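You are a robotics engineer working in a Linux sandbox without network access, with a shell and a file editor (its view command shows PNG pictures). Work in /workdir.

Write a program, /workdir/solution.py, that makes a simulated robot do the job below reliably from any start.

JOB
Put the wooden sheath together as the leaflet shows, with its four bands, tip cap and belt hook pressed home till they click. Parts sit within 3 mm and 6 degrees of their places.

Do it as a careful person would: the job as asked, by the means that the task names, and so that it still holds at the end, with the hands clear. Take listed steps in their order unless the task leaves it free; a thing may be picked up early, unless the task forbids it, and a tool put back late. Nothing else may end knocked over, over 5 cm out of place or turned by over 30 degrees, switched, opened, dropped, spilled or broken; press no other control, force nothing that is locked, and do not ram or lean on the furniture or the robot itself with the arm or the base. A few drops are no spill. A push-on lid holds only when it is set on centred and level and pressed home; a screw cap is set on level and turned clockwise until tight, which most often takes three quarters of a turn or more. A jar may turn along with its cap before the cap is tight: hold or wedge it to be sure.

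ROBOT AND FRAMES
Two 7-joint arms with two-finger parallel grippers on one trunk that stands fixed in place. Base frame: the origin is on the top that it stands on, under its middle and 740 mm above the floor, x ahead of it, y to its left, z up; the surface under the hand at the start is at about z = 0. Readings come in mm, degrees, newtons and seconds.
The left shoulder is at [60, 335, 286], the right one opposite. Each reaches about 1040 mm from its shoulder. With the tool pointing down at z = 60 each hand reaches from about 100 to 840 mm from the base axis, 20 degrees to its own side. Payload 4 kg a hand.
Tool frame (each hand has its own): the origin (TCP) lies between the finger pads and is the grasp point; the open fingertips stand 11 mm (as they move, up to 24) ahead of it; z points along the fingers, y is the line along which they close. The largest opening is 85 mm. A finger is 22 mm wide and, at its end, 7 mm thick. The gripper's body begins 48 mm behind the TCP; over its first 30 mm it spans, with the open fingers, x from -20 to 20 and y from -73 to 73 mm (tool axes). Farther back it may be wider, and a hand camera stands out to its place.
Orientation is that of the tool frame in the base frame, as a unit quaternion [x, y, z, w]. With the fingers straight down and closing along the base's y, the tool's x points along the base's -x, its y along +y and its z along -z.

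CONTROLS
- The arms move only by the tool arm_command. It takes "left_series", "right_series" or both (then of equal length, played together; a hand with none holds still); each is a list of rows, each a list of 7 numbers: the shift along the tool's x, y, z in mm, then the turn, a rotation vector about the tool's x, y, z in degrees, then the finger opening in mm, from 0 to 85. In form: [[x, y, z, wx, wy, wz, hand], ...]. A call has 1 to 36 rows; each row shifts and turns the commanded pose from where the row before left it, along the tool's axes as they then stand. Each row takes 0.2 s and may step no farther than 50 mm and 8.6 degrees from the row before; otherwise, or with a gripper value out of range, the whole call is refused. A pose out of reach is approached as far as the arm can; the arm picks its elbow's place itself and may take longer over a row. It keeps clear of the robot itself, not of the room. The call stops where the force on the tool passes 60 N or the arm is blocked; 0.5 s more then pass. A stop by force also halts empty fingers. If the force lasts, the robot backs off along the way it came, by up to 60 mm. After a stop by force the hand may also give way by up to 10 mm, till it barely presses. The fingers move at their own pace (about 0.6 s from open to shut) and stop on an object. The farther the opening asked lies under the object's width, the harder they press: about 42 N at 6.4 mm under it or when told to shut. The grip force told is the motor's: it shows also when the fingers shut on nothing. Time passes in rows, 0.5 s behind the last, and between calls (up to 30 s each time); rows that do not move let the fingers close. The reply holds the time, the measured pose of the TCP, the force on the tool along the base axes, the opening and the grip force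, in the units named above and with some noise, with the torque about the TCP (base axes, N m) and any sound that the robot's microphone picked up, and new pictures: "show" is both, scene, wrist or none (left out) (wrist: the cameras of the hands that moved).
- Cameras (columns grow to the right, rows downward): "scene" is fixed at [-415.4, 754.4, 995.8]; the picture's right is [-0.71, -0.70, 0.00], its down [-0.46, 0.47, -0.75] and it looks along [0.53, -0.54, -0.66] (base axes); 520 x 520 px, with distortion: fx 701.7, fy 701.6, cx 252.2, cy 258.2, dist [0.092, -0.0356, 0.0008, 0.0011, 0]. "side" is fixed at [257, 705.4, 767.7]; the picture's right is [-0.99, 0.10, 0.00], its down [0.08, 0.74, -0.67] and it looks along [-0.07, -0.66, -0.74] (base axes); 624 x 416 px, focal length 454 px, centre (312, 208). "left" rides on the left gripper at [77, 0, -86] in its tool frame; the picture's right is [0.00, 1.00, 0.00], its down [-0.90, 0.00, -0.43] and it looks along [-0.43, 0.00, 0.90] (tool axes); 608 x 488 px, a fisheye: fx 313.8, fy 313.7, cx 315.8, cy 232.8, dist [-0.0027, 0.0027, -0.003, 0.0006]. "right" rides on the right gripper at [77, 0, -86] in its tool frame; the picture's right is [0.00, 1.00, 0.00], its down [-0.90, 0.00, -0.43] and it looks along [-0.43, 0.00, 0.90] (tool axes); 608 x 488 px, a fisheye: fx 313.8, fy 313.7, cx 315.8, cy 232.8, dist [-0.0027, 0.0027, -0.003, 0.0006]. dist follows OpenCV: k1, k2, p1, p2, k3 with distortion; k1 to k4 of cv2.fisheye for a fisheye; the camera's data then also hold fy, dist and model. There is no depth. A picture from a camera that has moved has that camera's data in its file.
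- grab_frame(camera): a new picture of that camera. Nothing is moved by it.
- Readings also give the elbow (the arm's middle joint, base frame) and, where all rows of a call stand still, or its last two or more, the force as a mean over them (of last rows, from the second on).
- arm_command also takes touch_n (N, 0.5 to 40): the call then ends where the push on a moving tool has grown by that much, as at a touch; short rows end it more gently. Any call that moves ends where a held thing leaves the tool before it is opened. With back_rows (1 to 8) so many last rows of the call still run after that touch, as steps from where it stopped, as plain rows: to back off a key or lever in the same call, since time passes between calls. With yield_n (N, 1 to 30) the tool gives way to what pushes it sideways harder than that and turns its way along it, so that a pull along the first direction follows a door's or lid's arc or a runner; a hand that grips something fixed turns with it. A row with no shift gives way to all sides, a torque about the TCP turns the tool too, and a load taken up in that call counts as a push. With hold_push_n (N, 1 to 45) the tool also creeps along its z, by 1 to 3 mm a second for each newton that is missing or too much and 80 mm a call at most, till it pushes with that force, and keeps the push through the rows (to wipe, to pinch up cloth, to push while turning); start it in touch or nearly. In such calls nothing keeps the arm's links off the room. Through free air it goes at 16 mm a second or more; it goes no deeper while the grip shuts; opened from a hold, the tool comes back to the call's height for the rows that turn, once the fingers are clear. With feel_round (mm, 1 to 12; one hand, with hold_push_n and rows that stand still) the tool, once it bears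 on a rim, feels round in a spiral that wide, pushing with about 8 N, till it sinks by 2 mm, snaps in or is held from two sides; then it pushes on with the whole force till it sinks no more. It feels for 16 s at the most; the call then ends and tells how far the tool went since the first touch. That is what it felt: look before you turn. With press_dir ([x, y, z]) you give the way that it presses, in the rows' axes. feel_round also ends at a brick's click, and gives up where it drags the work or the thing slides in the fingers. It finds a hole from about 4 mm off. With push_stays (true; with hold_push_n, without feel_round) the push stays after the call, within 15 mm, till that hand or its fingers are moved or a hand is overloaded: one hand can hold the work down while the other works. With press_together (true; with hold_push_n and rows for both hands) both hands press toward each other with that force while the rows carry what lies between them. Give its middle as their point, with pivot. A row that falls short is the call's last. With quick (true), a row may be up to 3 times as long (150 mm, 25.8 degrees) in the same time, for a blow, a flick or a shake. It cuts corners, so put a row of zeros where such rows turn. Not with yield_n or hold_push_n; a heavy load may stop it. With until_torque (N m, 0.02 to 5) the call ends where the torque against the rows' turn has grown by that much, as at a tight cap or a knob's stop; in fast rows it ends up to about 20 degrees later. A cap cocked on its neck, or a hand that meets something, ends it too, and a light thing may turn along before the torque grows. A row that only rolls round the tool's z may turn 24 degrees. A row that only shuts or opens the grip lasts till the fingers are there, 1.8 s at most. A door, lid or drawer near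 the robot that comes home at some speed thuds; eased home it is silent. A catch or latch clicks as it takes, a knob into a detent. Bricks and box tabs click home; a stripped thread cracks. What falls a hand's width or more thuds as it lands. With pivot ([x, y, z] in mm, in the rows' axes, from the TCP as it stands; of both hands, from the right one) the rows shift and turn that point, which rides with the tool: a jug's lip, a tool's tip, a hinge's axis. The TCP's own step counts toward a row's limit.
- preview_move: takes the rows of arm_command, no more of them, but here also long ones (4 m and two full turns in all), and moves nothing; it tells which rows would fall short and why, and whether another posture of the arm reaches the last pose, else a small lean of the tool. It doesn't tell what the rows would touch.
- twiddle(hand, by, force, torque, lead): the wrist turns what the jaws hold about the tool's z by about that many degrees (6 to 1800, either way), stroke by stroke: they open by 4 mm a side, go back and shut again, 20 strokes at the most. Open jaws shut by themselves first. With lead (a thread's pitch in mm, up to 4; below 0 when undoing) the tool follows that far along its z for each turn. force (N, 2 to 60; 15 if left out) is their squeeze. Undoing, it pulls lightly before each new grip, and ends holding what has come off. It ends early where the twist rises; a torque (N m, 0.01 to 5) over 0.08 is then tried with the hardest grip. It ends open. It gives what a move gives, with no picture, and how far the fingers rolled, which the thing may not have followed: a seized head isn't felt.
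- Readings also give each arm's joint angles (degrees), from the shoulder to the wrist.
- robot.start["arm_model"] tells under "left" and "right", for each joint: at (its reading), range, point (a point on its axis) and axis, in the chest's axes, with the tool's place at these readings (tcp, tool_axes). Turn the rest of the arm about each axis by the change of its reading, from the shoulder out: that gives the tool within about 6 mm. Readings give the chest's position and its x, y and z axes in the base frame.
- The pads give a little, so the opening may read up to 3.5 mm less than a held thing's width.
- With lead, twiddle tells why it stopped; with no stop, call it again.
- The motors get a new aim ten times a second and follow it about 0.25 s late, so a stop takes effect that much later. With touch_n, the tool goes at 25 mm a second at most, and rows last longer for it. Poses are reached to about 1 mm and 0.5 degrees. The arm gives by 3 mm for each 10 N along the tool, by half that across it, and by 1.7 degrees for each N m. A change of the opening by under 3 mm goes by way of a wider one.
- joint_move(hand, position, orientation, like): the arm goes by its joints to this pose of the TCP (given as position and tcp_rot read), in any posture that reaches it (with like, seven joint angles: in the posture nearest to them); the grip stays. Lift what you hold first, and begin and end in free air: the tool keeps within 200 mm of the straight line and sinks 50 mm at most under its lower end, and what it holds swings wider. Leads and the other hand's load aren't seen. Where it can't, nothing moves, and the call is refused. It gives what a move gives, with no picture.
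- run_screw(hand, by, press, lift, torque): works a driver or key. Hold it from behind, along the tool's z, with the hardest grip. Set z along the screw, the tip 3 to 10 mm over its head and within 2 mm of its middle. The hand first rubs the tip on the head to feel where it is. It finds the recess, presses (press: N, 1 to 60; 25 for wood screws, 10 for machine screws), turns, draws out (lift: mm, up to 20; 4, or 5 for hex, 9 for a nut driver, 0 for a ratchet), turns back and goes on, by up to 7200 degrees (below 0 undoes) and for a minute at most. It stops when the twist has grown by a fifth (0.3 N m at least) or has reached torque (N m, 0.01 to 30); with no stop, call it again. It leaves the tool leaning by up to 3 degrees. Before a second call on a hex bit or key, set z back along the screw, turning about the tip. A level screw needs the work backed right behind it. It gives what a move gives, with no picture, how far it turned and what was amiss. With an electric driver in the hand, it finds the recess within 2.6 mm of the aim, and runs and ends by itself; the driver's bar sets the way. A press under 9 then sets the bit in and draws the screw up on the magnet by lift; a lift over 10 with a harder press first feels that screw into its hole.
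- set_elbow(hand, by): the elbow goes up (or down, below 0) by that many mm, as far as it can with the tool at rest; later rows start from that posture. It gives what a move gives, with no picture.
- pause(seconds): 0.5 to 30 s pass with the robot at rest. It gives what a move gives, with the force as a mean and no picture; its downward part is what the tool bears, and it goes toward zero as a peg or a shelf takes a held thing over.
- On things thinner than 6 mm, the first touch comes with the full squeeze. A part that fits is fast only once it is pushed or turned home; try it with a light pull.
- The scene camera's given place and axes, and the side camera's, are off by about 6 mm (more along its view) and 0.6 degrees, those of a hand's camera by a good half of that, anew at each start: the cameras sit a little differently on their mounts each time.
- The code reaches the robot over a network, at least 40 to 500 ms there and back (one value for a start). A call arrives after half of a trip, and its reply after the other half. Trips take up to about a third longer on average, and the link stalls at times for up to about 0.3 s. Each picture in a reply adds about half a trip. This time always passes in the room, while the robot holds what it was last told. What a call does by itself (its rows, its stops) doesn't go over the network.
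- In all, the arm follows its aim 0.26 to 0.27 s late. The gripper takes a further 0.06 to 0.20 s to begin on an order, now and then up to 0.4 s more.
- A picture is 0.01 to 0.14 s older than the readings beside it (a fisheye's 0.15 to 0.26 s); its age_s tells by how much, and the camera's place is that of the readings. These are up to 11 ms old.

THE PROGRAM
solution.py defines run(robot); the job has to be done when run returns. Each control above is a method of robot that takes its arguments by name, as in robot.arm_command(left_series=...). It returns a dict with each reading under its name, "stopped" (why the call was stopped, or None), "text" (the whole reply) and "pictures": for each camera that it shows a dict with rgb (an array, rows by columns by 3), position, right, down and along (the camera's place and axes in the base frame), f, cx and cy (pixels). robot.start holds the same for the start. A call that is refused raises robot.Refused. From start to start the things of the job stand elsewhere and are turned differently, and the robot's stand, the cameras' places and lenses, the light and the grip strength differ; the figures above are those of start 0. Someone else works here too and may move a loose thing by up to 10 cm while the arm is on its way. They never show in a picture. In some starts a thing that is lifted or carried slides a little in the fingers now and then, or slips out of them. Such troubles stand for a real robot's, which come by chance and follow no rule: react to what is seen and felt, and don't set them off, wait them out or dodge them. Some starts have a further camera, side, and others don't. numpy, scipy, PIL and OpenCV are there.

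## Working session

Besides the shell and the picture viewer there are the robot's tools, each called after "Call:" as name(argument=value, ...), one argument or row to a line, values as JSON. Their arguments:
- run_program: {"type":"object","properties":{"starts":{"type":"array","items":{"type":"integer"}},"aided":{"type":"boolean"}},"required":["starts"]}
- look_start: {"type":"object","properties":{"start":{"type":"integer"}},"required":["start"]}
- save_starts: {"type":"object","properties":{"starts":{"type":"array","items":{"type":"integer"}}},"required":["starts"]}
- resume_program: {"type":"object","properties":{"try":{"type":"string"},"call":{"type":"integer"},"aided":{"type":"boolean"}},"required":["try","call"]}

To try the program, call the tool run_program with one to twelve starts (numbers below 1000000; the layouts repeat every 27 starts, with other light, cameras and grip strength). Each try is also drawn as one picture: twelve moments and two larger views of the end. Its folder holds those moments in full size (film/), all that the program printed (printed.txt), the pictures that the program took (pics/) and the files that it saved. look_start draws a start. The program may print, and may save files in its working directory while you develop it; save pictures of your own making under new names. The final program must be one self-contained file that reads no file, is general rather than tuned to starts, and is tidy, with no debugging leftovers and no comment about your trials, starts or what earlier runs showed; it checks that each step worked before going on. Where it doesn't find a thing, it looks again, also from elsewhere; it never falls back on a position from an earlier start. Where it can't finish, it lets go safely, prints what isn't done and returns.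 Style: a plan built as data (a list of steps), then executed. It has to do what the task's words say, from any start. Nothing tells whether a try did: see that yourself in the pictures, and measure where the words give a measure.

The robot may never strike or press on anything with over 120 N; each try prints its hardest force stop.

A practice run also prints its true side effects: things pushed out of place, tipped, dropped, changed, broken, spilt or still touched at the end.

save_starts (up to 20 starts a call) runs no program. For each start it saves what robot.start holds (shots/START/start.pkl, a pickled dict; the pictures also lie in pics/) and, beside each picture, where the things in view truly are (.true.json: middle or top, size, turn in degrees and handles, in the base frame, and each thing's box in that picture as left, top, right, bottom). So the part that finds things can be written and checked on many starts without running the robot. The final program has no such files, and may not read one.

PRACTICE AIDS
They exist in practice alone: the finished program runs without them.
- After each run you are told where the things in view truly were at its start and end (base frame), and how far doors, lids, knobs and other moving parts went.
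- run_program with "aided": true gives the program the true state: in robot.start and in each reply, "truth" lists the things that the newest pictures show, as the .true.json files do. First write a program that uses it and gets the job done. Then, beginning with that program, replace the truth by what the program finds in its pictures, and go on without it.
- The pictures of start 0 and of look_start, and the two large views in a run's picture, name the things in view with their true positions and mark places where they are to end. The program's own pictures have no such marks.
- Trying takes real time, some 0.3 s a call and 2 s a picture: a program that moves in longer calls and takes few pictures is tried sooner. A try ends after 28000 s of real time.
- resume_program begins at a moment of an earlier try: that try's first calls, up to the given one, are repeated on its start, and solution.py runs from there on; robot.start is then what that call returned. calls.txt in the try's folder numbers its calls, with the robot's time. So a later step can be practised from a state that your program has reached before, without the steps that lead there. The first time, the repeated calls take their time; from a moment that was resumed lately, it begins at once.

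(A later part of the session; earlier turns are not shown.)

View /workdir/pics/a.png

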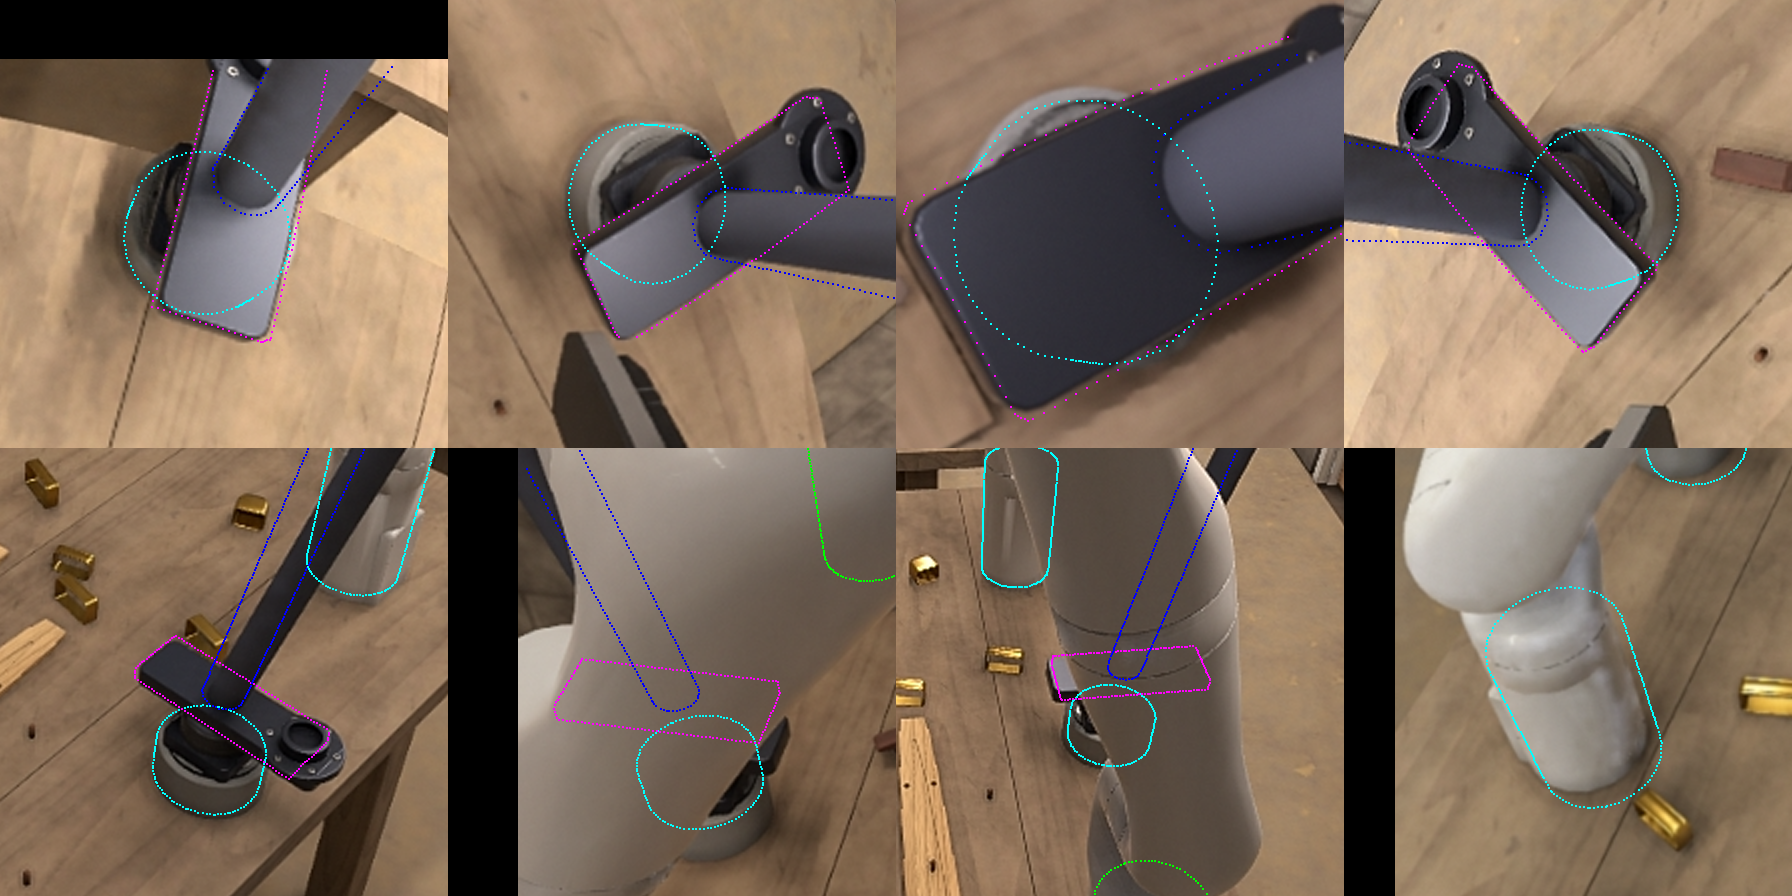

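```bash
cd /workdir; cat build.sh; wc -l src/*.py; cat src/00_head.py src/10_geometry.py src/20_shapes.py
```

```text
#!/bin/bash
# usage: build.sh [dev tail ...]
cd /workdir
python - "$@" <<'P'
import glob,sys
text='\n\n\n'.join(open(f).read().strip('\n') for f in sorted(glob.glob('src/*.py')))+'\n'
open('dev/lib.py','w').write(text)
open('solution.py','w').write(text+''.join('\n\n'+open(f).read() for f in sys.argv[1:]))
P
python -c "import solution" 
   19 src/00_head.py
  105 src/10_geometry.py
  145 src/20_shapes.py
  193 src/30_views.py
  168 src/40_finding.py
  295 src/50_arms.py
   88 src/60_bench.py
 1013 total
"""Put the banded sheath together: pegs, front, four bands, tip cap and belt hook.

Lengths are in mm, angles in degrees, forces in N; a pose is a 4 x 4 matrix in the base frame.
The file goes from the bottom up: geometry, the parts' shapes, seeing, the arms, the skills, the plan.
"""
import functools
import itertools
import re
from dataclasses import dataclass, field

import cv2
import numpy as np
from scipy.optimize import least_squares
from scipy.spatial import ConvexHull, cKDTree
from scipy.spatial.transform import Rotation


class Trouble(Exception):
    """Something did not go as planned; the step is tried again from a new look."""
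# ---------------------------------------------------------------- geometry

UP = np.array([0.0, 0.0, 1.0])
FINGERS_DOWN = np.diag([-1.0, 1.0, -1.0, 1.0])
WRIST_TO_TCP = 309.5
inverse = np.linalg.inv


def norm(v):
    return np.linalg.norm(v, axis=-1)


def unit(v):
    return v / np.maximum(norm(v), 1e-9)[..., None]


def dot(a, b):
    return (a * b).sum(-1)


def wrap(angle):
    return (angle + 180) % 360 - 180


def shift(x=0.0, y=0.0, z=0.0):
    pose = np.eye(4)
    pose[:3, 3] = x, y, z
    return pose


def turn(x=0.0, y=0.0, z=0.0):
    """The turn about the origin that has this rotation vector."""
    pose = np.eye(4)
    pose[:3, :3] = Rotation.from_rotvec([x, y, z], degrees=True).as_matrix()
    return pose


def from_six(six):
    return shift(*six[:3]) @ turn(*six[3:])


def to_six(pose):
    return np.r_[pose[:3, 3], Rotation.from_matrix(pose[:3, :3]).as_rotvec(degrees=True)]


def placed(pose, points):
    """Points in the frame of a pose, or of each of a stack of poses, as seen from outside."""
    moved = np.asarray(points, float) @ np.swapaxes(pose[..., :3, :3], -1, -2)
    return moved + (pose[:3, 3] if pose.ndim == 2 else pose[..., None, :3, 3])


def heading(pose):
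    return np.degrees(np.arctan2(pose[..., 1, 0], pose[..., 0, 0]))


def pointing(yaw, lean):
    """A tool pointing down. At yaw 0 its camera is on the -x side; a lean above 0 puts the camera underneath."""
    return turn(z=yaw) @ turn(y=-lean) @ FINGERS_DOWN


def wrist_of(tools):
    return tools[..., :3, 3] - WRIST_TO_TCP * tools[..., :3, 2]


def to_stance(tool):
    """A tool pose as numbers that blend well: the wrist's x and y, the TCP's z, then yaw, pitch and roll."""
    angles = Rotation.from_matrix((tool @ FINGERS_DOWN)[:3, :3]).as_euler("ZYX", degrees=True)
    return np.r_[wrist_of(tool)[:2], tool[2, 3], angles]


def from_stances(stances):
    tools = np.tile(np.eye(4), (len(stances), 1, 1))
    tools[:, :3, :3] = Rotation.from_euler("ZYX", stances[:, 3:], degrees=True).as_matrix() @ FINGERS_DOWN[:3, :3]
    tools[:, :3, 3] = stances[:, :3] + WRIST_TO_TCP * tools[:, :3, 2] * (1, 1, 0)
    return tools


def blend(stances, step, swing):
    """Tool poses along the legs between stances, about step mm and at most swing degrees apart."""
    out = []
    for a, b in zip(stances, stances[1:]):
        length = 12 * norm(np.diff(from_stances(np.linspace(a, b, 13))[:, :3, 3], axis=0)).max()
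        count = int(np.ceil(max(length / step, np.abs(b[3:] - a[3:]).sum() / swing, 1e-3)))
        out.append(np.linspace(a, b, count + 1)[1:])
    return from_stances(np.vstack(out))


def corners(low, high):
    return np.array(list(itertools.product(*zip(low, high))), float)


def box_skin(low, high, gap):
    """Points on the faces of a box, at most gap apart."""
    axes = [np.linspace(a, b, int(np.ceil((b - a) / gap)) + 1) for a, b in zip(low, high)]
    grid = np.stack(np.meshgrid(*axes), -1).reshape(-1, 3)
    return grid[(np.isclose(grid, low) | np.isclose(grid, high)).any(1)]


def circle(radius, count=12):
    angles = np.linspace(0, 2 * np.pi, count, endpoint=False)
    return radius * np.stack([np.cos(angles), np.sin(angles)], 1)


def prism(outline, bottom, top):
    return np.array([(x, y, z) for x, y in outline for z in (bottom, top)], float)
# ---------------------------------------------------------------- the shapes of the things

class Shape:
    """A body made of convex pieces, with points along their edges.

    Pits are the rims of its holes, rests the ways it can lie, twins the turns that leave it looking the same.
    If it has a face, that is what shows clear edges.
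    """

    def __init__(self, name, colour, pieces, gap=2.0, pits=(), rests=(np.eye(4),), twins=(np.eye(4),), face=None):
        self.name, self.colour, self.pieces, self.pits, self.twins = name, colour, pieces, pits, twins
        self.points, self.face = np.vstack(pieces), face or self
        self.middle = (self.points.min(0) + self.points.max(0)) / 2
        self.rests = [shift(z=-placed(rest, self.points - self.middle)[:, 2].min()) @ rest @ shift(*-self.middle) for rest in rests]
        self.planes, self.rims, edges, walked = [], [], [], 0.0
        for hull in map(ConvexHull, pieces):
            rows = []
            for face, k in itertools.product(range(len(hull.simplices)), range(3)):
                normals = hull.equations[[face, hull.neighbors[face, k]], :3]
                if face < hull.neighbors[face, k] and normals[0] @ normals[1] < 0.9999:
                    a, b = hull.points[np.delete(hull.simplices[face], k)]
                    rows += [(a + at * unit(b - a), unit(b - a), *normals) for at in np.arange(-walked % gap, norm(b - a), gap)]
                    walked += norm(b - a)
            self.planes.append(np.unique(hull.equations.round(6), axis=0))
            self.rims.append(np.vstack([hull.points] + [row[0] for row in rows[::3]]))
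            edges += rows
        self.edges = np.array(edges)

    def crossed(self, eye, ends, far=np.inf):
        """Which lines of sight pass through the body before they have gone far times the way to their ends."""
        hit = np.zeros(len(ends), bool)
        for planes in self.planes:
            rate = (ends - eye) @ planes[:, :3].T + 1e-12
            cut = -(planes[:, :3] @ eye + planes[:, 3]) / rate
            hit |= np.where(rate < 0, cut, 0).max(1) < np.where(rate > 0, cut, far).min(1, initial=far)
        return hit

    def outline(self, eye):
        """Points of the outline seen from a place, and at each the way from the body's colour to the other one."""
        points, ways, one, two = self.edges.transpose(1, 0, 2)
        out = unit(np.cross(ways, points - eye))
        out *= np.sign(dot(out, one + two))[:, None]
        keep = dot(one, points - eye) * dot(two, points - eye) < 0
        keep[keep] = ~self.crossed(eye, points[keep] + 0.3 * out[keep])
        points, out = [points[keep]], [out[keep]]
        for rim in self.pits:
            across = unit(np.cross(np.roll(rim, -1, 0) - np.roll(rim, 1, 0), rim - eye))
            points.append(rim)
            out.append(across * np.sign(dot(across, rim.mean(0) - rim))[:, None])
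        return np.vstack(points), np.vstack(out)


@dataclass(eq=False)
class Thing:
    """A shape at a pose."""
    shape: Shape
    pose: np.ndarray

    @property
    def middle(self):
        return placed(self.pose, self.shape.middle)

    def solids(self):
        return [placed(self.pose, piece) for piece in self.shape.pieces]


def round_pit(x, y, z, radius):
    return np.c_[circle(radius, 16), np.zeros(16)] + (x, y, z)


def square_pit(x, y, z, half_x, half_y):
    steps = np.linspace(-0.75, 0.75, 6)
    rim = [(t, -1) for t in steps] + [(1, t) for t in steps] + [(-t, 1) for t in steps] + [(-1, -t) for t in steps]
    return np.c_[np.multiply(rim, (half_x, half_y)), np.zeros(len(rim))] + (x, y, z)


def rounded(half_width, half_height, radius):
    """The four corner arcs of a rectangle."""
    angles = np.radians(np.add.outer([0, 90, 180, 270], [0, 30, 60, 90]))
    centres = np.array([(1, 1), (-1, 1), (-1, -1), (1, -1)]) * (half_width - radius, half_height - radius)
    return centres[:, None] + radius * np.stack([np.cos(angles), np.sin(angles)], -1)


def along_x(outline, *xs):
    return np.array([(x, y, z) for y, z in np.reshape(outline, (-1, 2)) for x in xs], float)


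def band_pieces(width, height, radius=4.6, wall=0.7, length=14.7):
    outer, inner = rounded(width / 2, height / 2, radius), rounded(width / 2 - wall, height / 2 - wall, radius - wall)
    bends = [np.vstack([outer[k], inner[k, [0, -1]]]) for k in range(4)]
    walls = [np.array([outer[k - 1, -1], inner[k - 1, -1], outer[k, 0], inner[k, 0]]) for k in range(4)]
    return [along_x(outline, -length / 2, length / 2) for outline in bends + walls]


# The sheath's frame: origin in the middle of the mouth's lower edge, x toward the tip, z up.
# Its sections, each by two ends: x, half width, the front's height, and how far along x the rounding goes.
SECTIONS = np.array([[(0, 29.2, 17.6, 0.8), (70, 28.5, 18.4, 0)], [(70, 27.1, 17.3, 0), (135, 26.2, 16.6, 0)],
                     [(135, 24.8, 15.4, 0), (200, 23.7, 14.6, 0)], [(200, 22.2, 13.6, 0), (260, 21, 12.9, 0)],
                     [(260, 19.6, 11.9, 0), (315, 17.4, 11.1, 0)], [(315, 16.3, 10.1, 0), (335, 13.3, 8.4, -0.55)]])
# The spur's two pieces, by corners: x, y and the way that the rounding goes.
SPUR = [[(0, 20, 0.8, 0), (-7, 41.2, 0.65, -0.2), (-4, 43.7, 0.25, -0.6), (12, 34.2, 0, -1), (12, 20, 0, 0)],
        [(12, 20, 0, 0), (12, 34.2, 0, -1), (29, 28.7, 0, -1), (29, 20, 0, 0)]]
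BACK_HEIGHT, SEEN_HEIGHT = 11.0, 10.0       # of the back's inner face: where it is touched, and where it is seen
HOLES = [(35, 20.5), (35, -20.5), (232, 14.8), (232, -14.8)]
SLOT_X, SLOT_Z = 35.2, 18.0


def wood_pieces(bottom, top, radius=0.0):
    """The sheath's outline as convex pieces with rounded upper edges; top(h) is the height where the front's is h."""
    outlines = [[(x, side * w, dx, -side, h) for x, w, h, dx in ends for side in (1, -1)] for ends in SECTIONS]
    pieces = []
    for outline in outlines + [[(*corner, 17.6) for corner in piece] for piece in SPUR]:
        pieces.append(np.array([point for x, y, dx, dy, h in outline for point in [(x, y, bottom)] + [
            (x + a * radius * dx, y + a * radius * dy, top(h) - b * radius) for a, b in ((0, 1), (0.29, 0.29), (1, 0))]]))
    return pieces


def half_width(x):
    return np.interp(x, *SECTIONS.reshape(-1, 4).T[:2])


BACK = Shape("back", "wood", wood_pieces(0, lambda h: BACK_HEIGHT), face=Shape(
    "inner face", "wood", wood_pieces(SEEN_HEIGHT - 0.1, lambda h: SEEN_HEIGHT), pits=[round_pit(*hole, SEEN_HEIGHT, 3.4) for hole in HOLES]))
FRONT = Shape("front", "wood", wood_pieces(0, lambda h: h, 5), pits=[square_pit(SLOT_X, 0, SLOT_Z, 11.2, 5.5)])
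SHEATH = Shape("sheath", "wood", wood_pieces(0, lambda h: h + BACK_HEIGHT, 5), pits=[square_pit(SLOT_X, 0, SLOT_Z + BACK_HEIGHT, 11.2, 5.5)])

HALF_TURNS = [np.eye(4), turn(x=180), turn(y=180), turn(z=180)]
PEG = Shape("peg", "dark", [np.vstack([prism(circle(2.85), -6.6, 6.6), prism(circle(1.7), -7.8, 7.8)])], 0.8,
            rests=[np.eye(4), turn(y=90)], twins=HALF_TURNS)
BANDS = [Shape(f"band {k + 1}", "brass", band_pieces(*size), 1.5, rests=[np.eye(4), turn(y=90), turn(x=90)], twins=HALF_TURNS)
         for k, size in enumerate([(56.3, 31), (51.7, 29.2), (46.6, 27.6), (41.4, 25.4)])]
CAP_SECTIONS = [(0, 16.6, 11.9), (2.5, 17.4, 11.8), (20, 17.3, 11.2), (27, 15.1, 10.4), (32, 10.3, 8.7), (34.3, 4.7, 4.4)]
CAP = Shape("tip cap", "brass", [np.vstack([along_x(rounded(w, h, min(4.4, 0.8 * h)), x) for x, w, h in CAP_SECTIONS])], 1.2,
            rests=[np.eye(4), turn(y=-90), turn(x=90)], twins=HALF_TURNS[:2])
# The hook from the side, with half its width: tenon, body and overhang. Its origin is where the tenon meets the body.
HOOK_PARTS = [([(-10.9, 0), (-10.9, -7.6), (-10, -8.6), (10, -8.6), (10.9, -7.6), (10.9, 0)], 4.5),
              ([(-16.5, 0), (16.1, 0), (13.5, 8.7), (9.6, 17.4), (-11.5, 16.2), (-16.8, 11.3)], 8.8),
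              ([(13.5, 8.7), (29.7, 9.2), (33, 10.8), (30.1, 13.7), (9.6, 17.4)], 8.8)]
HOOK = Shape("belt hook", "dark", [prism(side, -half, half)[:, [0, 2, 1]] for side, half in HOOK_PARTS], 1.2,
             rests=[np.eye(4), turn(x=90), turn(x=-90), turn(x=180)])

PLATE = Shape("plate", "wood", [corners((-73, -44, 0), (73, 44, 16))] + [prism(circle(7, 6) + (12, y), 16, 22) for y in (-35, 35)], 4,
              pits=[round_pit(x, y, 16, 3.7) for x in (-53, -13) for y in (-20, 20)] + [square_pit(42, 0, 16, 5.5, 11.7)])
LEAFLET = Shape("leaflet", "paper", [along_x([(-96, 0), (-94, 0), (45, 265)], -210, 210)], 8)
LEAFLET_SOLIDS = [corners((-220, -104 + 7.05 * i, 0), (220, 106, 13.25 * (i + 1))) for i in range(20)]
```

```bash
cd /workdir; cat src/30_views.py src/40_finding.py
```

```text
# ---------------------------------------------------------------- pictures

def values_at(image, pixels):
    return cv2.remap(image, pixels.astype(np.float32), None, cv2.INTER_LINEAR, borderMode=cv2.BORDER_REPLICATE)


def ramp(value, zero, one):
    return np.clip((value - zero) / (one - zero), 0, 1)


def grown(image, by):
    return cv2.dilate(image, np.ones((2 * by + 1,) * 2, np.uint8))


def closed(image, by):
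    """An image with its dark gaps filled."""
    return cv2.morphologyEx(image, cv2.MORPH_CLOSE, np.ones((2 * by + 1,) * 2, np.uint8))


def glint(red, yellow, light):
    """The white highlights on brass."""
    return ramp(red, -0.04, -0.16) * ramp(light, 0.05, 0.25) * grown(ramp(yellow, 0.25, 0.4), 12)


# From a picture's tones: how surely a pixel has a colour, and an image that falls by about 1 where that colour ends.
SHARES = {
    "paper": lambda red, yellow, light: closed(ramp(red, -0.05, -0.11) * ramp(light, -0.1, 0.15) * ramp(yellow, 0.03, 0), 12),
    "wood": lambda red, yellow, light: ramp(yellow + 0.3 * light, 0.08, 0.17) * ramp(yellow, 0.42, 0.3),
    "brass": lambda red, yellow, light: np.minimum(ramp(yellow, 0.2, 0.38) + glint(red, yellow, light), 1),
    "dark": lambda red, yellow, light: ramp(red - 0.1 * light, 0.11, 0.23) * ramp(yellow, 0.36, 0.26) * ramp(light, 0.1, -0.1),
    "pit": lambda red, yellow, light: ramp(closed(light, 8) - light, 0.15, 0.5),
}
SHADES = {
    "paper": lambda red, yellow, light: light - 3 * red,
    "wood": lambda red, yellow, light: 0.8 * np.exp(light) + 2 * np.minimum(yellow, 0.15),
    "brass": lambda red, yellow, light: np.minimum(np.maximum(1.8 * yellow, 0) + 0.9 * glint(red, yellow, light), 1),
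    "dark": lambda red, yellow, light: 1.5 * np.minimum(red, 0.3) - np.exp(light),
}


class View:
    """A picture and the camera that took it."""

    def __init__(self, picture, hand=None):
        self.rgb, self.hand, self.images = picture["rgb"], hand, {}
        self.focal = np.array([picture["f"], picture.get("fy", picture["f"])])
        self.centre = np.array([picture["cx"], picture["cy"]])
        self.fisheye = picture.get("model") == "fisheye"
        self.bends = np.array(picture.get("dist", [0.0]))[:4 if self.fisheye else 2]
        u, _, vt = np.linalg.svd(np.stack([picture["right"], picture["down"], picture["along"]], 1))
        self.told = shift(*picture["position"])
        self.told[:3, :3] = u @ vt
        if hand:
            self.tool, self.opening = hand.tool, hand.width

    @property
    def pose(self):
        return self.tool @ self.hand.mount if self.hand else self.told

    @property
    def eye(self):
        return self.pose[:3, 3]

    def stretch(self, t):
        return 1 + t * t * np.polyval(self.bends[::-1], t * t)

    def pixels(self, points):
        pose = self.pose
        local = (points - pose[:3, 3]) @ pose[:3, :3]
        off = np.maximum(norm(local[..., :2]), 1e-9)
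        t = np.arctan2(off, local[..., 2])
        t = np.minimum(t, 1.6) if self.fisheye else np.tan(np.minimum(t, 0.9))
        return local[..., :2] * (t * self.stretch(t) / off)[..., None] * self.focal + self.centre

    def rays(self, pixels):
        flat = (pixels - self.centre) / self.focal
        t = size = np.maximum(norm(flat), 1e-9)
        for _ in range(4):
            t = size / self.stretch(t)
        t = t if self.fisheye else np.arctan(t)
        return np.concatenate([flat * (np.sin(t) / size)[..., None], np.cos(t)[..., None]], -1) @ self.pose[:3, :3].T

    def on_plane(self, pixels, z):
        rays = self.rays(pixels)
        return self.eye + rays * ((z - self.eye[2]) / np.minimum(rays[..., 2], -1e-3))[..., None]

    def shows(self, points):
        """Whether points are in the picture and not behind the hand's own fingers."""
        pixels = self.pixels(points)
        seen = ((pixels > 3) & (pixels < np.array(self.rgb.shape[1::-1]) - 4)).all(-1)
        if self.hand:
            seen &= norm((pixels - self.centre) / self.focal) < 0.97
            to_tool = inverse(self.tool)
            boxes = np.array(finger_boxes(self.opening) + body_boxes(self.opening)[:1])
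            eye, ends = placed(to_tool, self.eye), placed(to_tool, points[seen])
            cuts = (boxes - eye) / (ends - eye + 1e-9)[:, None, None]
            enter, leave = cuts.min(2).max(-1), cuts.max(2).min(-1)
            seen[seen] = ~((enter < leave) & (enter > 0) & (enter < 0.995)).any(1)
        return seen

    def sample(self, image, points):
        """The values of an image of this view at a table of points."""
        return values_at(image, self.pixels(points))

    def tones(self):
        """How much redder, yellower and brighter than the table each pixel is, as logarithms."""
        red, green, blue = np.log(cv2.GaussianBlur(self.rgb.astype(np.float32), (0, 0), 0.7) + 8).transpose(2, 0, 1)
        tones = np.dstack([red - green, green - blue, green])
        spots = table_grid(self.eye if self.hand else (300, 0), 400, 16)
        found = self.sample(tones, spots)[self.shows(spots)]
        warm = found[(found[:, 0] > np.percentile(found[:, 0], 80) - 0.08) & (found[:, 2] > 3.8)]
        return (tones - np.median(warm, 0)).transpose(2, 0, 1)

    def share(self, colour):
        if ("share", colour) not in self.images:
            self.images["share", colour] = SHARES[colour](*self.tones).astype(np.float32)
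        return self.images["share", colour]

    def shade(self, colour):
        if ("shade", colour) not in self.images:
            self.images["shade", colour] = SHADES[colour](*self.tones).astype(np.float32)
        return self.images["shade", colour]

    def cover(self, things):
        """A mask of the pixels that some things take up."""
        mask = np.zeros(self.rgb.shape[:2], np.uint8)
        for thing in things:
            for rim in thing.shape.rims:
                cv2.fillConvexPoly(mask, cv2.convexHull((8 * self.pixels(placed(thing.pose, rim))).round().astype(np.int32)), 1, shift=3)
        return mask

    def trust(self, points):
        """More for what is near and below the camera."""
        return (300 / norm(points - self.eye)) ** 2 * np.maximum(unit(self.eye - points)[..., 2], 0.3)


def table_grid(middle, half, cell, z=0.0):
    steps = np.arange(-half, half + cell / 2, cell)
    return np.stack(np.meshgrid(middle[0] + steps, middle[1] + steps, [z], indexing="ij"), -1)[:, :, 0]


def match_grain(views, middle, reach):
    """Pairs of pixels that show the same spot of the table's grain, each with a weight for either direction."""
    cell, half = 0.75, 22
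    grid, maps, pairs = table_grid(middle, 190, cell), [], []
    for view in views:
        grain = view.sample(cv2.GaussianBlur(np.log(view.rgb.sum(2, dtype=np.float32) + 10), (0, 0), 0.7), grid)
        coarse = grid[::4, ::4]
        usable = view.shows(coarse) & (norm(coarse - view.eye) ** 2 / view.eye[2] < 450)
        usable = cv2.erode(usable.astype(np.uint8), np.ones((13, 13), np.uint8))
        maps.append((grain - cv2.GaussianBlur(grain, (0, 0), 5), usable))
    spots = range(half + reach, len(grid) - half - reach, 28)
    for (i, j), x, y in itertools.product(itertools.combinations(range(len(views)), 2), spots, spots):
        patch = maps[i][0][x - half:x + half + 1, y - half:y + half + 1]
        if not (maps[i][1][x // 4, y // 4] and maps[j][1][x // 4, y // 4]) or patch.std() > 0.05:
            continue
        wide = half + reach
        fit = cv2.matchTemplate(maps[j][0][x - wide:x + wide + 1, y - wide:y + wide + 1], patch, cv2.TM_CCOEFF_NORMED)
        a, b = np.unravel_index(fit.argmax(), fit.shape)
        if fit[a, b] < 0.55 or min(a, b) == 0 or max(a, b) == 2 * reach:
            continue
        q = fit[a - 1:a + 2, b - 1:b + 2]
        cross = (q[2, 2] + q[0, 0] - q[0, 2] - q[2, 0]) / 4
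        peak = -np.array([[q[2, 1] + q[0, 1] - 2 * q[1, 1], cross], [cross, q[1, 2] + q[1, 0] - 2 * q[1, 1]]])
        sharpness, axes = np.linalg.eigh(peak)
        if sharpness[0] > 0.002:
            off = np.array([a, b]) - reach + np.linalg.solve(peak, [q[2, 1] - q[0, 1], q[1, 2] - q[1, 0]]) / 2
            pairs.append((i, j, grid[x, y], grid[x, y] + np.r_[off * cell, 0], (axes * np.sqrt(10 * sharpness)).T))
    return pairs


def calibrate(hand, views, middle):
    """Find how a hand's camera sits from views of one spot of the table; gives the number of good matches."""
    good = 0
    for reach in (15, 6):
        pairs = match_grain(views, middle, reach)
        if len(pairs) < 20:
            break
        first, second, *spots, weights = map(np.array, zip(*pairs))
        which, spots, mount = np.r_[first, second], np.vstack(spots), hand.mount
        pixels = [view.pixels(spots[which == k]) for k, view in enumerate(views)]

        def misfit(trial):
            hand.mount = mount @ from_six(trial)
            for k, view in enumerate(views):
                spots[which == k] = view.on_plane(pixels[k], 0.0)
            apart = np.einsum("nij,nj->ni", weights, spots[:len(pairs), :2] - spots[len(pairs):, :2])
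            return np.r_[apart.ravel(), trial * (0.03, 0.03, 0.03, 0.2, 0.2, 0.2)]

        errors = misfit(least_squares(misfit, np.zeros(6), loss="cauchy", f_scale=0.2, x_scale=[1, 1, 1, 0.3, 0.3, 0.3]).x)
        good = int((norm(errors[:-6].reshape(-1, 2)) < 0.3).sum())
    return good
# ---------------------------------------------------------------- finding shapes in pictures

TABLE_MIDDLE = (450, 0)
FLAT = (30, 30, 0.01, 0.001, 0.001, 15)     # how far a thing that lies on something may be from a guess


def find_edges(view, colour, points, out, reach):
    """Near each point, the pixel where the colour ends; with the way across the edge and the edge's strength."""
    pixels = view.pixels(points)
    along = unit(view.pixels(points + 0.1 * np.cross(out, unit(points - view.eye))) - pixels)
    across = along[:, ::-1] * (1, -1)
    across *= np.sign(dot(across, view.pixels(points + 0.1 * out) - pixels))[:, None]
    steps = np.arange(-reach - 1, reach + 1.1, 0.5)
    lines = pixels[:, None] + across[:, None] * steps[:, None]
    profiles = sum(values_at(view.shade(colour), lines + k * along[:, None]) for k in (-1, 0, 1)) / 3
    drops, steps = profiles[:, :-4] - profiles[:, 4:], steps[2:-2]
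    peak = np.clip((drops * np.exp(-0.5 * (steps / reach) ** 2)).argmax(1), 1, len(steps) - 2)
    before, top, after = (drops[np.arange(len(peak)), peak + k] for k in (-1, 0, 1))
    at = steps[peak] + np.clip(0.25 * (before - after) / np.minimum(before - 2 * top + after, -1e-6), -0.5, 0.5)
    return pixels + across * at[:, None], across, np.maximum(top, 0)


def visible_outline(view, shape, pose, others=()):
    """The part of a shape's outline that a view shows free of the others, in the shape's frame."""
    points, out = shape.face.outline(placed(inverse(pose), view.eye))
    seen = view.shows(placed(pose, points))
    for other in others:
        into = inverse(other.pose)
        far = np.inf if other.shape.colour == shape.colour else 1.0
        seen &= ~other.shape.crossed(placed(into, view.eye), placed(into @ pose, points + 0.5 * out), far)
    return points[seen], out[seen]


def fit(shape, pose, views, freedom=FLAT, reaches=(8, 5, 3, 2), others=(), axes=np.eye(4)):
    """Lay a shape's outline on the edges in some views. Gives the pose and the share of the outline that is on an edge.

    The freedom tells how far the pose may change along and about the given axes.
    """
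    frame = shift(*placed(pose, shape.middle))
    frame[:3, :3] = axes[:3, :3]
    local, six, stiffness = inverse(frame) @ pose, np.zeros(6), 1 / np.square(freedom)
    for reach in reaches:
        pose, found = frame @ from_six(six) @ local, []
        for view in views:
            points, out = visible_outline(view, shape, pose, others)
            if len(points):
                found.append((view, points, *find_edges(view, shape.colour, placed(pose, points), out @ pose[:3, :3].T, reach)))
        if not found:
            return pose, 0.0

        def misfit(trial):
            moved = frame @ from_six(trial) @ local
            return np.concatenate([dot(view.pixels(placed(moved, points)) - edge, across) for view, points, edge, across, _ in found])

        strength = ramp(np.concatenate([entry[-1] for entry in found]), 0.03, 0.25)
        for _ in range(3):
            errors = misfit(six)
            slopes = np.array([(misfit(six + step) - errors) * 1e3 for step in np.eye(6) * 1e-3])
            weighted = slopes * strength / (1 + (errors / (0.2 * reach)) ** 2)
            six = six - np.linalg.solve(weighted @ slopes.T + np.diag(stiffness), weighted @ errors + stiffness * six)
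    return frame @ from_six(six) @ local, float(np.mean(strength * ramp(np.abs(misfit(six)), 1.5, 0.5)))


def search(views, colour, inside, outside, yaws, cell, others=(), count=1):
    """Poses on the table at which the inside points have a colour that the outside points lack.

    Gives so many for each yaw, with their scores, the best first.
    """
    points = np.vstack([inside, outside])
    signs = np.r_[np.full(len(inside), 1 / len(inside)), np.full(len(outside), -1 / len(outside))]
    maps, found, covers = {}, [], [grown(view.cover(others), 2) for view in views]
    for z in np.unique(points[:, 2]):
        grid, votes, weights = table_grid(TABLE_MIDDLE, 660, cell, z), 0, 0.1
        for view, cover in zip(views, covers):
            pixels = view.pixels(grid)
            weight = cv2.resize(view.shows(grid[1::3, 1::3]) * view.trust(grid[1::3, 1::3]), grid.shape[:2]) * (1 - values_at(cover, pixels))
            votes, weights = votes + weight * (values_at(view.share(colour), pixels) - 0.5), weights + weight
        maps[z] = (votes / weights).astype(np.float32)
    radius = int(norm(points[:, :2]).max() / cell) + 1
    for yaw in yaws:
        cells, score = (placed(turn(z=yaw), points)[:, :2] / cell).round().astype(int) + radius, 0
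        for z, votes in maps.items():
            kernel = np.zeros((2 * radius + 1,) * 2, np.float32)
            np.add.at(kernel, tuple(cells[points[:, 2] == z].T), signs[points[:, 2] == z])
            score = score + cv2.filter2D(votes, -1, kernel, borderType=cv2.BORDER_CONSTANT)
        for _ in range(count):
            _, best, _, spot = cv2.minMaxLoc(score)
            found.append((best, shift(*grid[spot[::-1]][:2]) @ turn(z=yaw)))
            cv2.circle(score, spot, radius, -1, -1)
    return sorted(found, key=lambda entry: -entry[0])


def find_spots(views, colour, z, radius, others):
    """Places where a patch of a colour, of about this radius and at this height, may be; the clearest first."""
    inside = prism(np.vstack([circle(0.75 * radius, 12), circle(0.35 * radius, 6)]), z, z)
    found = search(views, colour, inside, prism(circle(2 * radius + 4, 16), z, z), [0], min(radius / 2, 4), others, 12)
    return [(score, placed(pose, (0, 0, z))) for score, pose in found if score > 0.1]


def find_leaflet(views):
    """The pose of the leaflet, which faces the middle of the table; None if it is not made out."""
    def face(xs, rises):
        return np.array([(x, 141 * rise - 96, max(265 * rise, 0)) for x in xs for rise in rises])

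    across, rises = np.linspace(-200, 200, 21), (0.03, 0.2, 0.4, 0.6, 0.8, 0.97)
    outside = np.vstack([face((-250, -228, 228, 250), rises), face(across[::2], (-0.1, 1.08))])
    found = search(views, "paper", face(across, rises), outside, np.arange(-180, 180, 6), 10)
    facing = [pose for _, pose in found if placed(inverse(pose), (300, 0, 0))[1] < 0]
    fits = [fit(LEAFLET, pose, views, reaches=(20, 12, 8, 5)) for pose in facing[:4]]
    pose, support = max(fits, key=lambda entry: entry[1], default=(None, 0))
    return pose if support > 0.15 else None


def find_half(views, others):
    """The pose of the likeliest half of the sheath apart from the others, or None."""
    xs = np.arange(5.0, 335, 10)
    widths = np.interp(xs, (0, 335), (29.5, 15))
    inside = np.array([(x, side * w, 13) for x, w in zip(xs, widths - 5) for side in (-1, 0, 1)])
    outside = np.array([(x, side * w, 13) for x, w in zip(xs[2:], widths[2:] + 7) for side in (-1, 1)]
                       + [(x, y, 13) for x in (-16, -9, 343, 350) for y in (-12, -4, 4, 12)])
    score, pose = search(views, "wood", inside, outside, np.arange(-180, 180, 4), 4, others)[0]
    return pose if score > 0.4 else None


def find_plate(views, others):
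    """The pose of the plate, which has the table's colour and is known by its holes; None if it is not made out."""
    holes = np.array([rim.mean(0) for rim in PLATE.pits] + [(42, -7, 16), (42, 7, 16)]).round(1)
    around = (holes[:5, None] + np.c_[circle(15, 6), np.zeros(6)]).reshape(-1, 3)
    score, pose = search(views, "pit", holes, around, np.arange(-180, 180, 3), 2.5, others)[0]
    return fit(PLATE, pose, views, reaches=(4, 3, 2), others=others)[0] if score > 0.25 else None


def stencil(view, shape, pose):
    """Weights that are positive on a shape's image and negative on a seam round it, and their corner in the picture."""
    body = view.cover([Thing(shape, pose)])
    wider = grown(body, 4)
    x, y, width, height = cv2.boundingRect(wider)
    body, seam = (mask[y:y + height, x:x + width].astype(np.float32) for mask in (body, wider - body))
    return body / max(body.sum(), 1) - seam / max(seam.sum(), 1), x, y


def likeness(view, shape, pose, reach=0):
    """How well a shape at a pose matches the colours in a view; within reach pixels, the pose is moved to the best match."""
    weights, x, y = stencil(view, shape, pose)
    if not weights.size:
        return 0.0, pose
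    share = np.pad(view.share(shape.colour), reach)[y:y + weights.shape[0] + 2 * reach, x:x + weights.shape[1] + 2 * reach]
    _, score, _, spot = cv2.minMaxLoc(cv2.matchTemplate(share, weights, cv2.TM_CCORR))
    middle = placed(pose, shape.middle)
    return score, shift(*view.on_plane(view.pixels(middle) + spot - reach, middle[2]) - middle) @ pose


def recognise(views, shape, near, floors=(0.0,), others=(), radius=15.0):
    """How a shape best lies near a point, going by the first view and checked in the rest: a score and the pose."""
    view, guesses = views[0], []
    reach = int(radius * view.focal[0] / norm(near - view.eye))
    for floor, rest in itertools.product(floors, shape.rests):
        spot = view.on_plane(view.pixels(near), floor + placed(rest, shape.middle)[2])
        poses = [shift(*spot[:2], floor) @ turn(z=yaw) @ rest for yaw in range(0, 360 if len(shape.twins) < 4 else 180, 15)]
        guesses += sorted((likeness(view, shape, pose, reach) for pose in poses), key=lambda entry: -entry[0])[:2]
    best, results = max(score for score, _ in guesses), []
    for score, pose in guesses:
        if score > best - 0.2:
            pose, support = fit(shape, pose, [view], reaches=(5, 3, 2), others=others)
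            seeing = [v for v in views if v.shows(placed(pose, shape.middle[None]))[0]] or [view]
            match = np.average([likeness(v, shape, pose, 1)[0] for v in seeing], weights=[v.trust(near) ** 0.5 for v in seeing])
            results.append(((match + support) / 2, pose))
    return max(results, key=lambda entry: entry[0])
```

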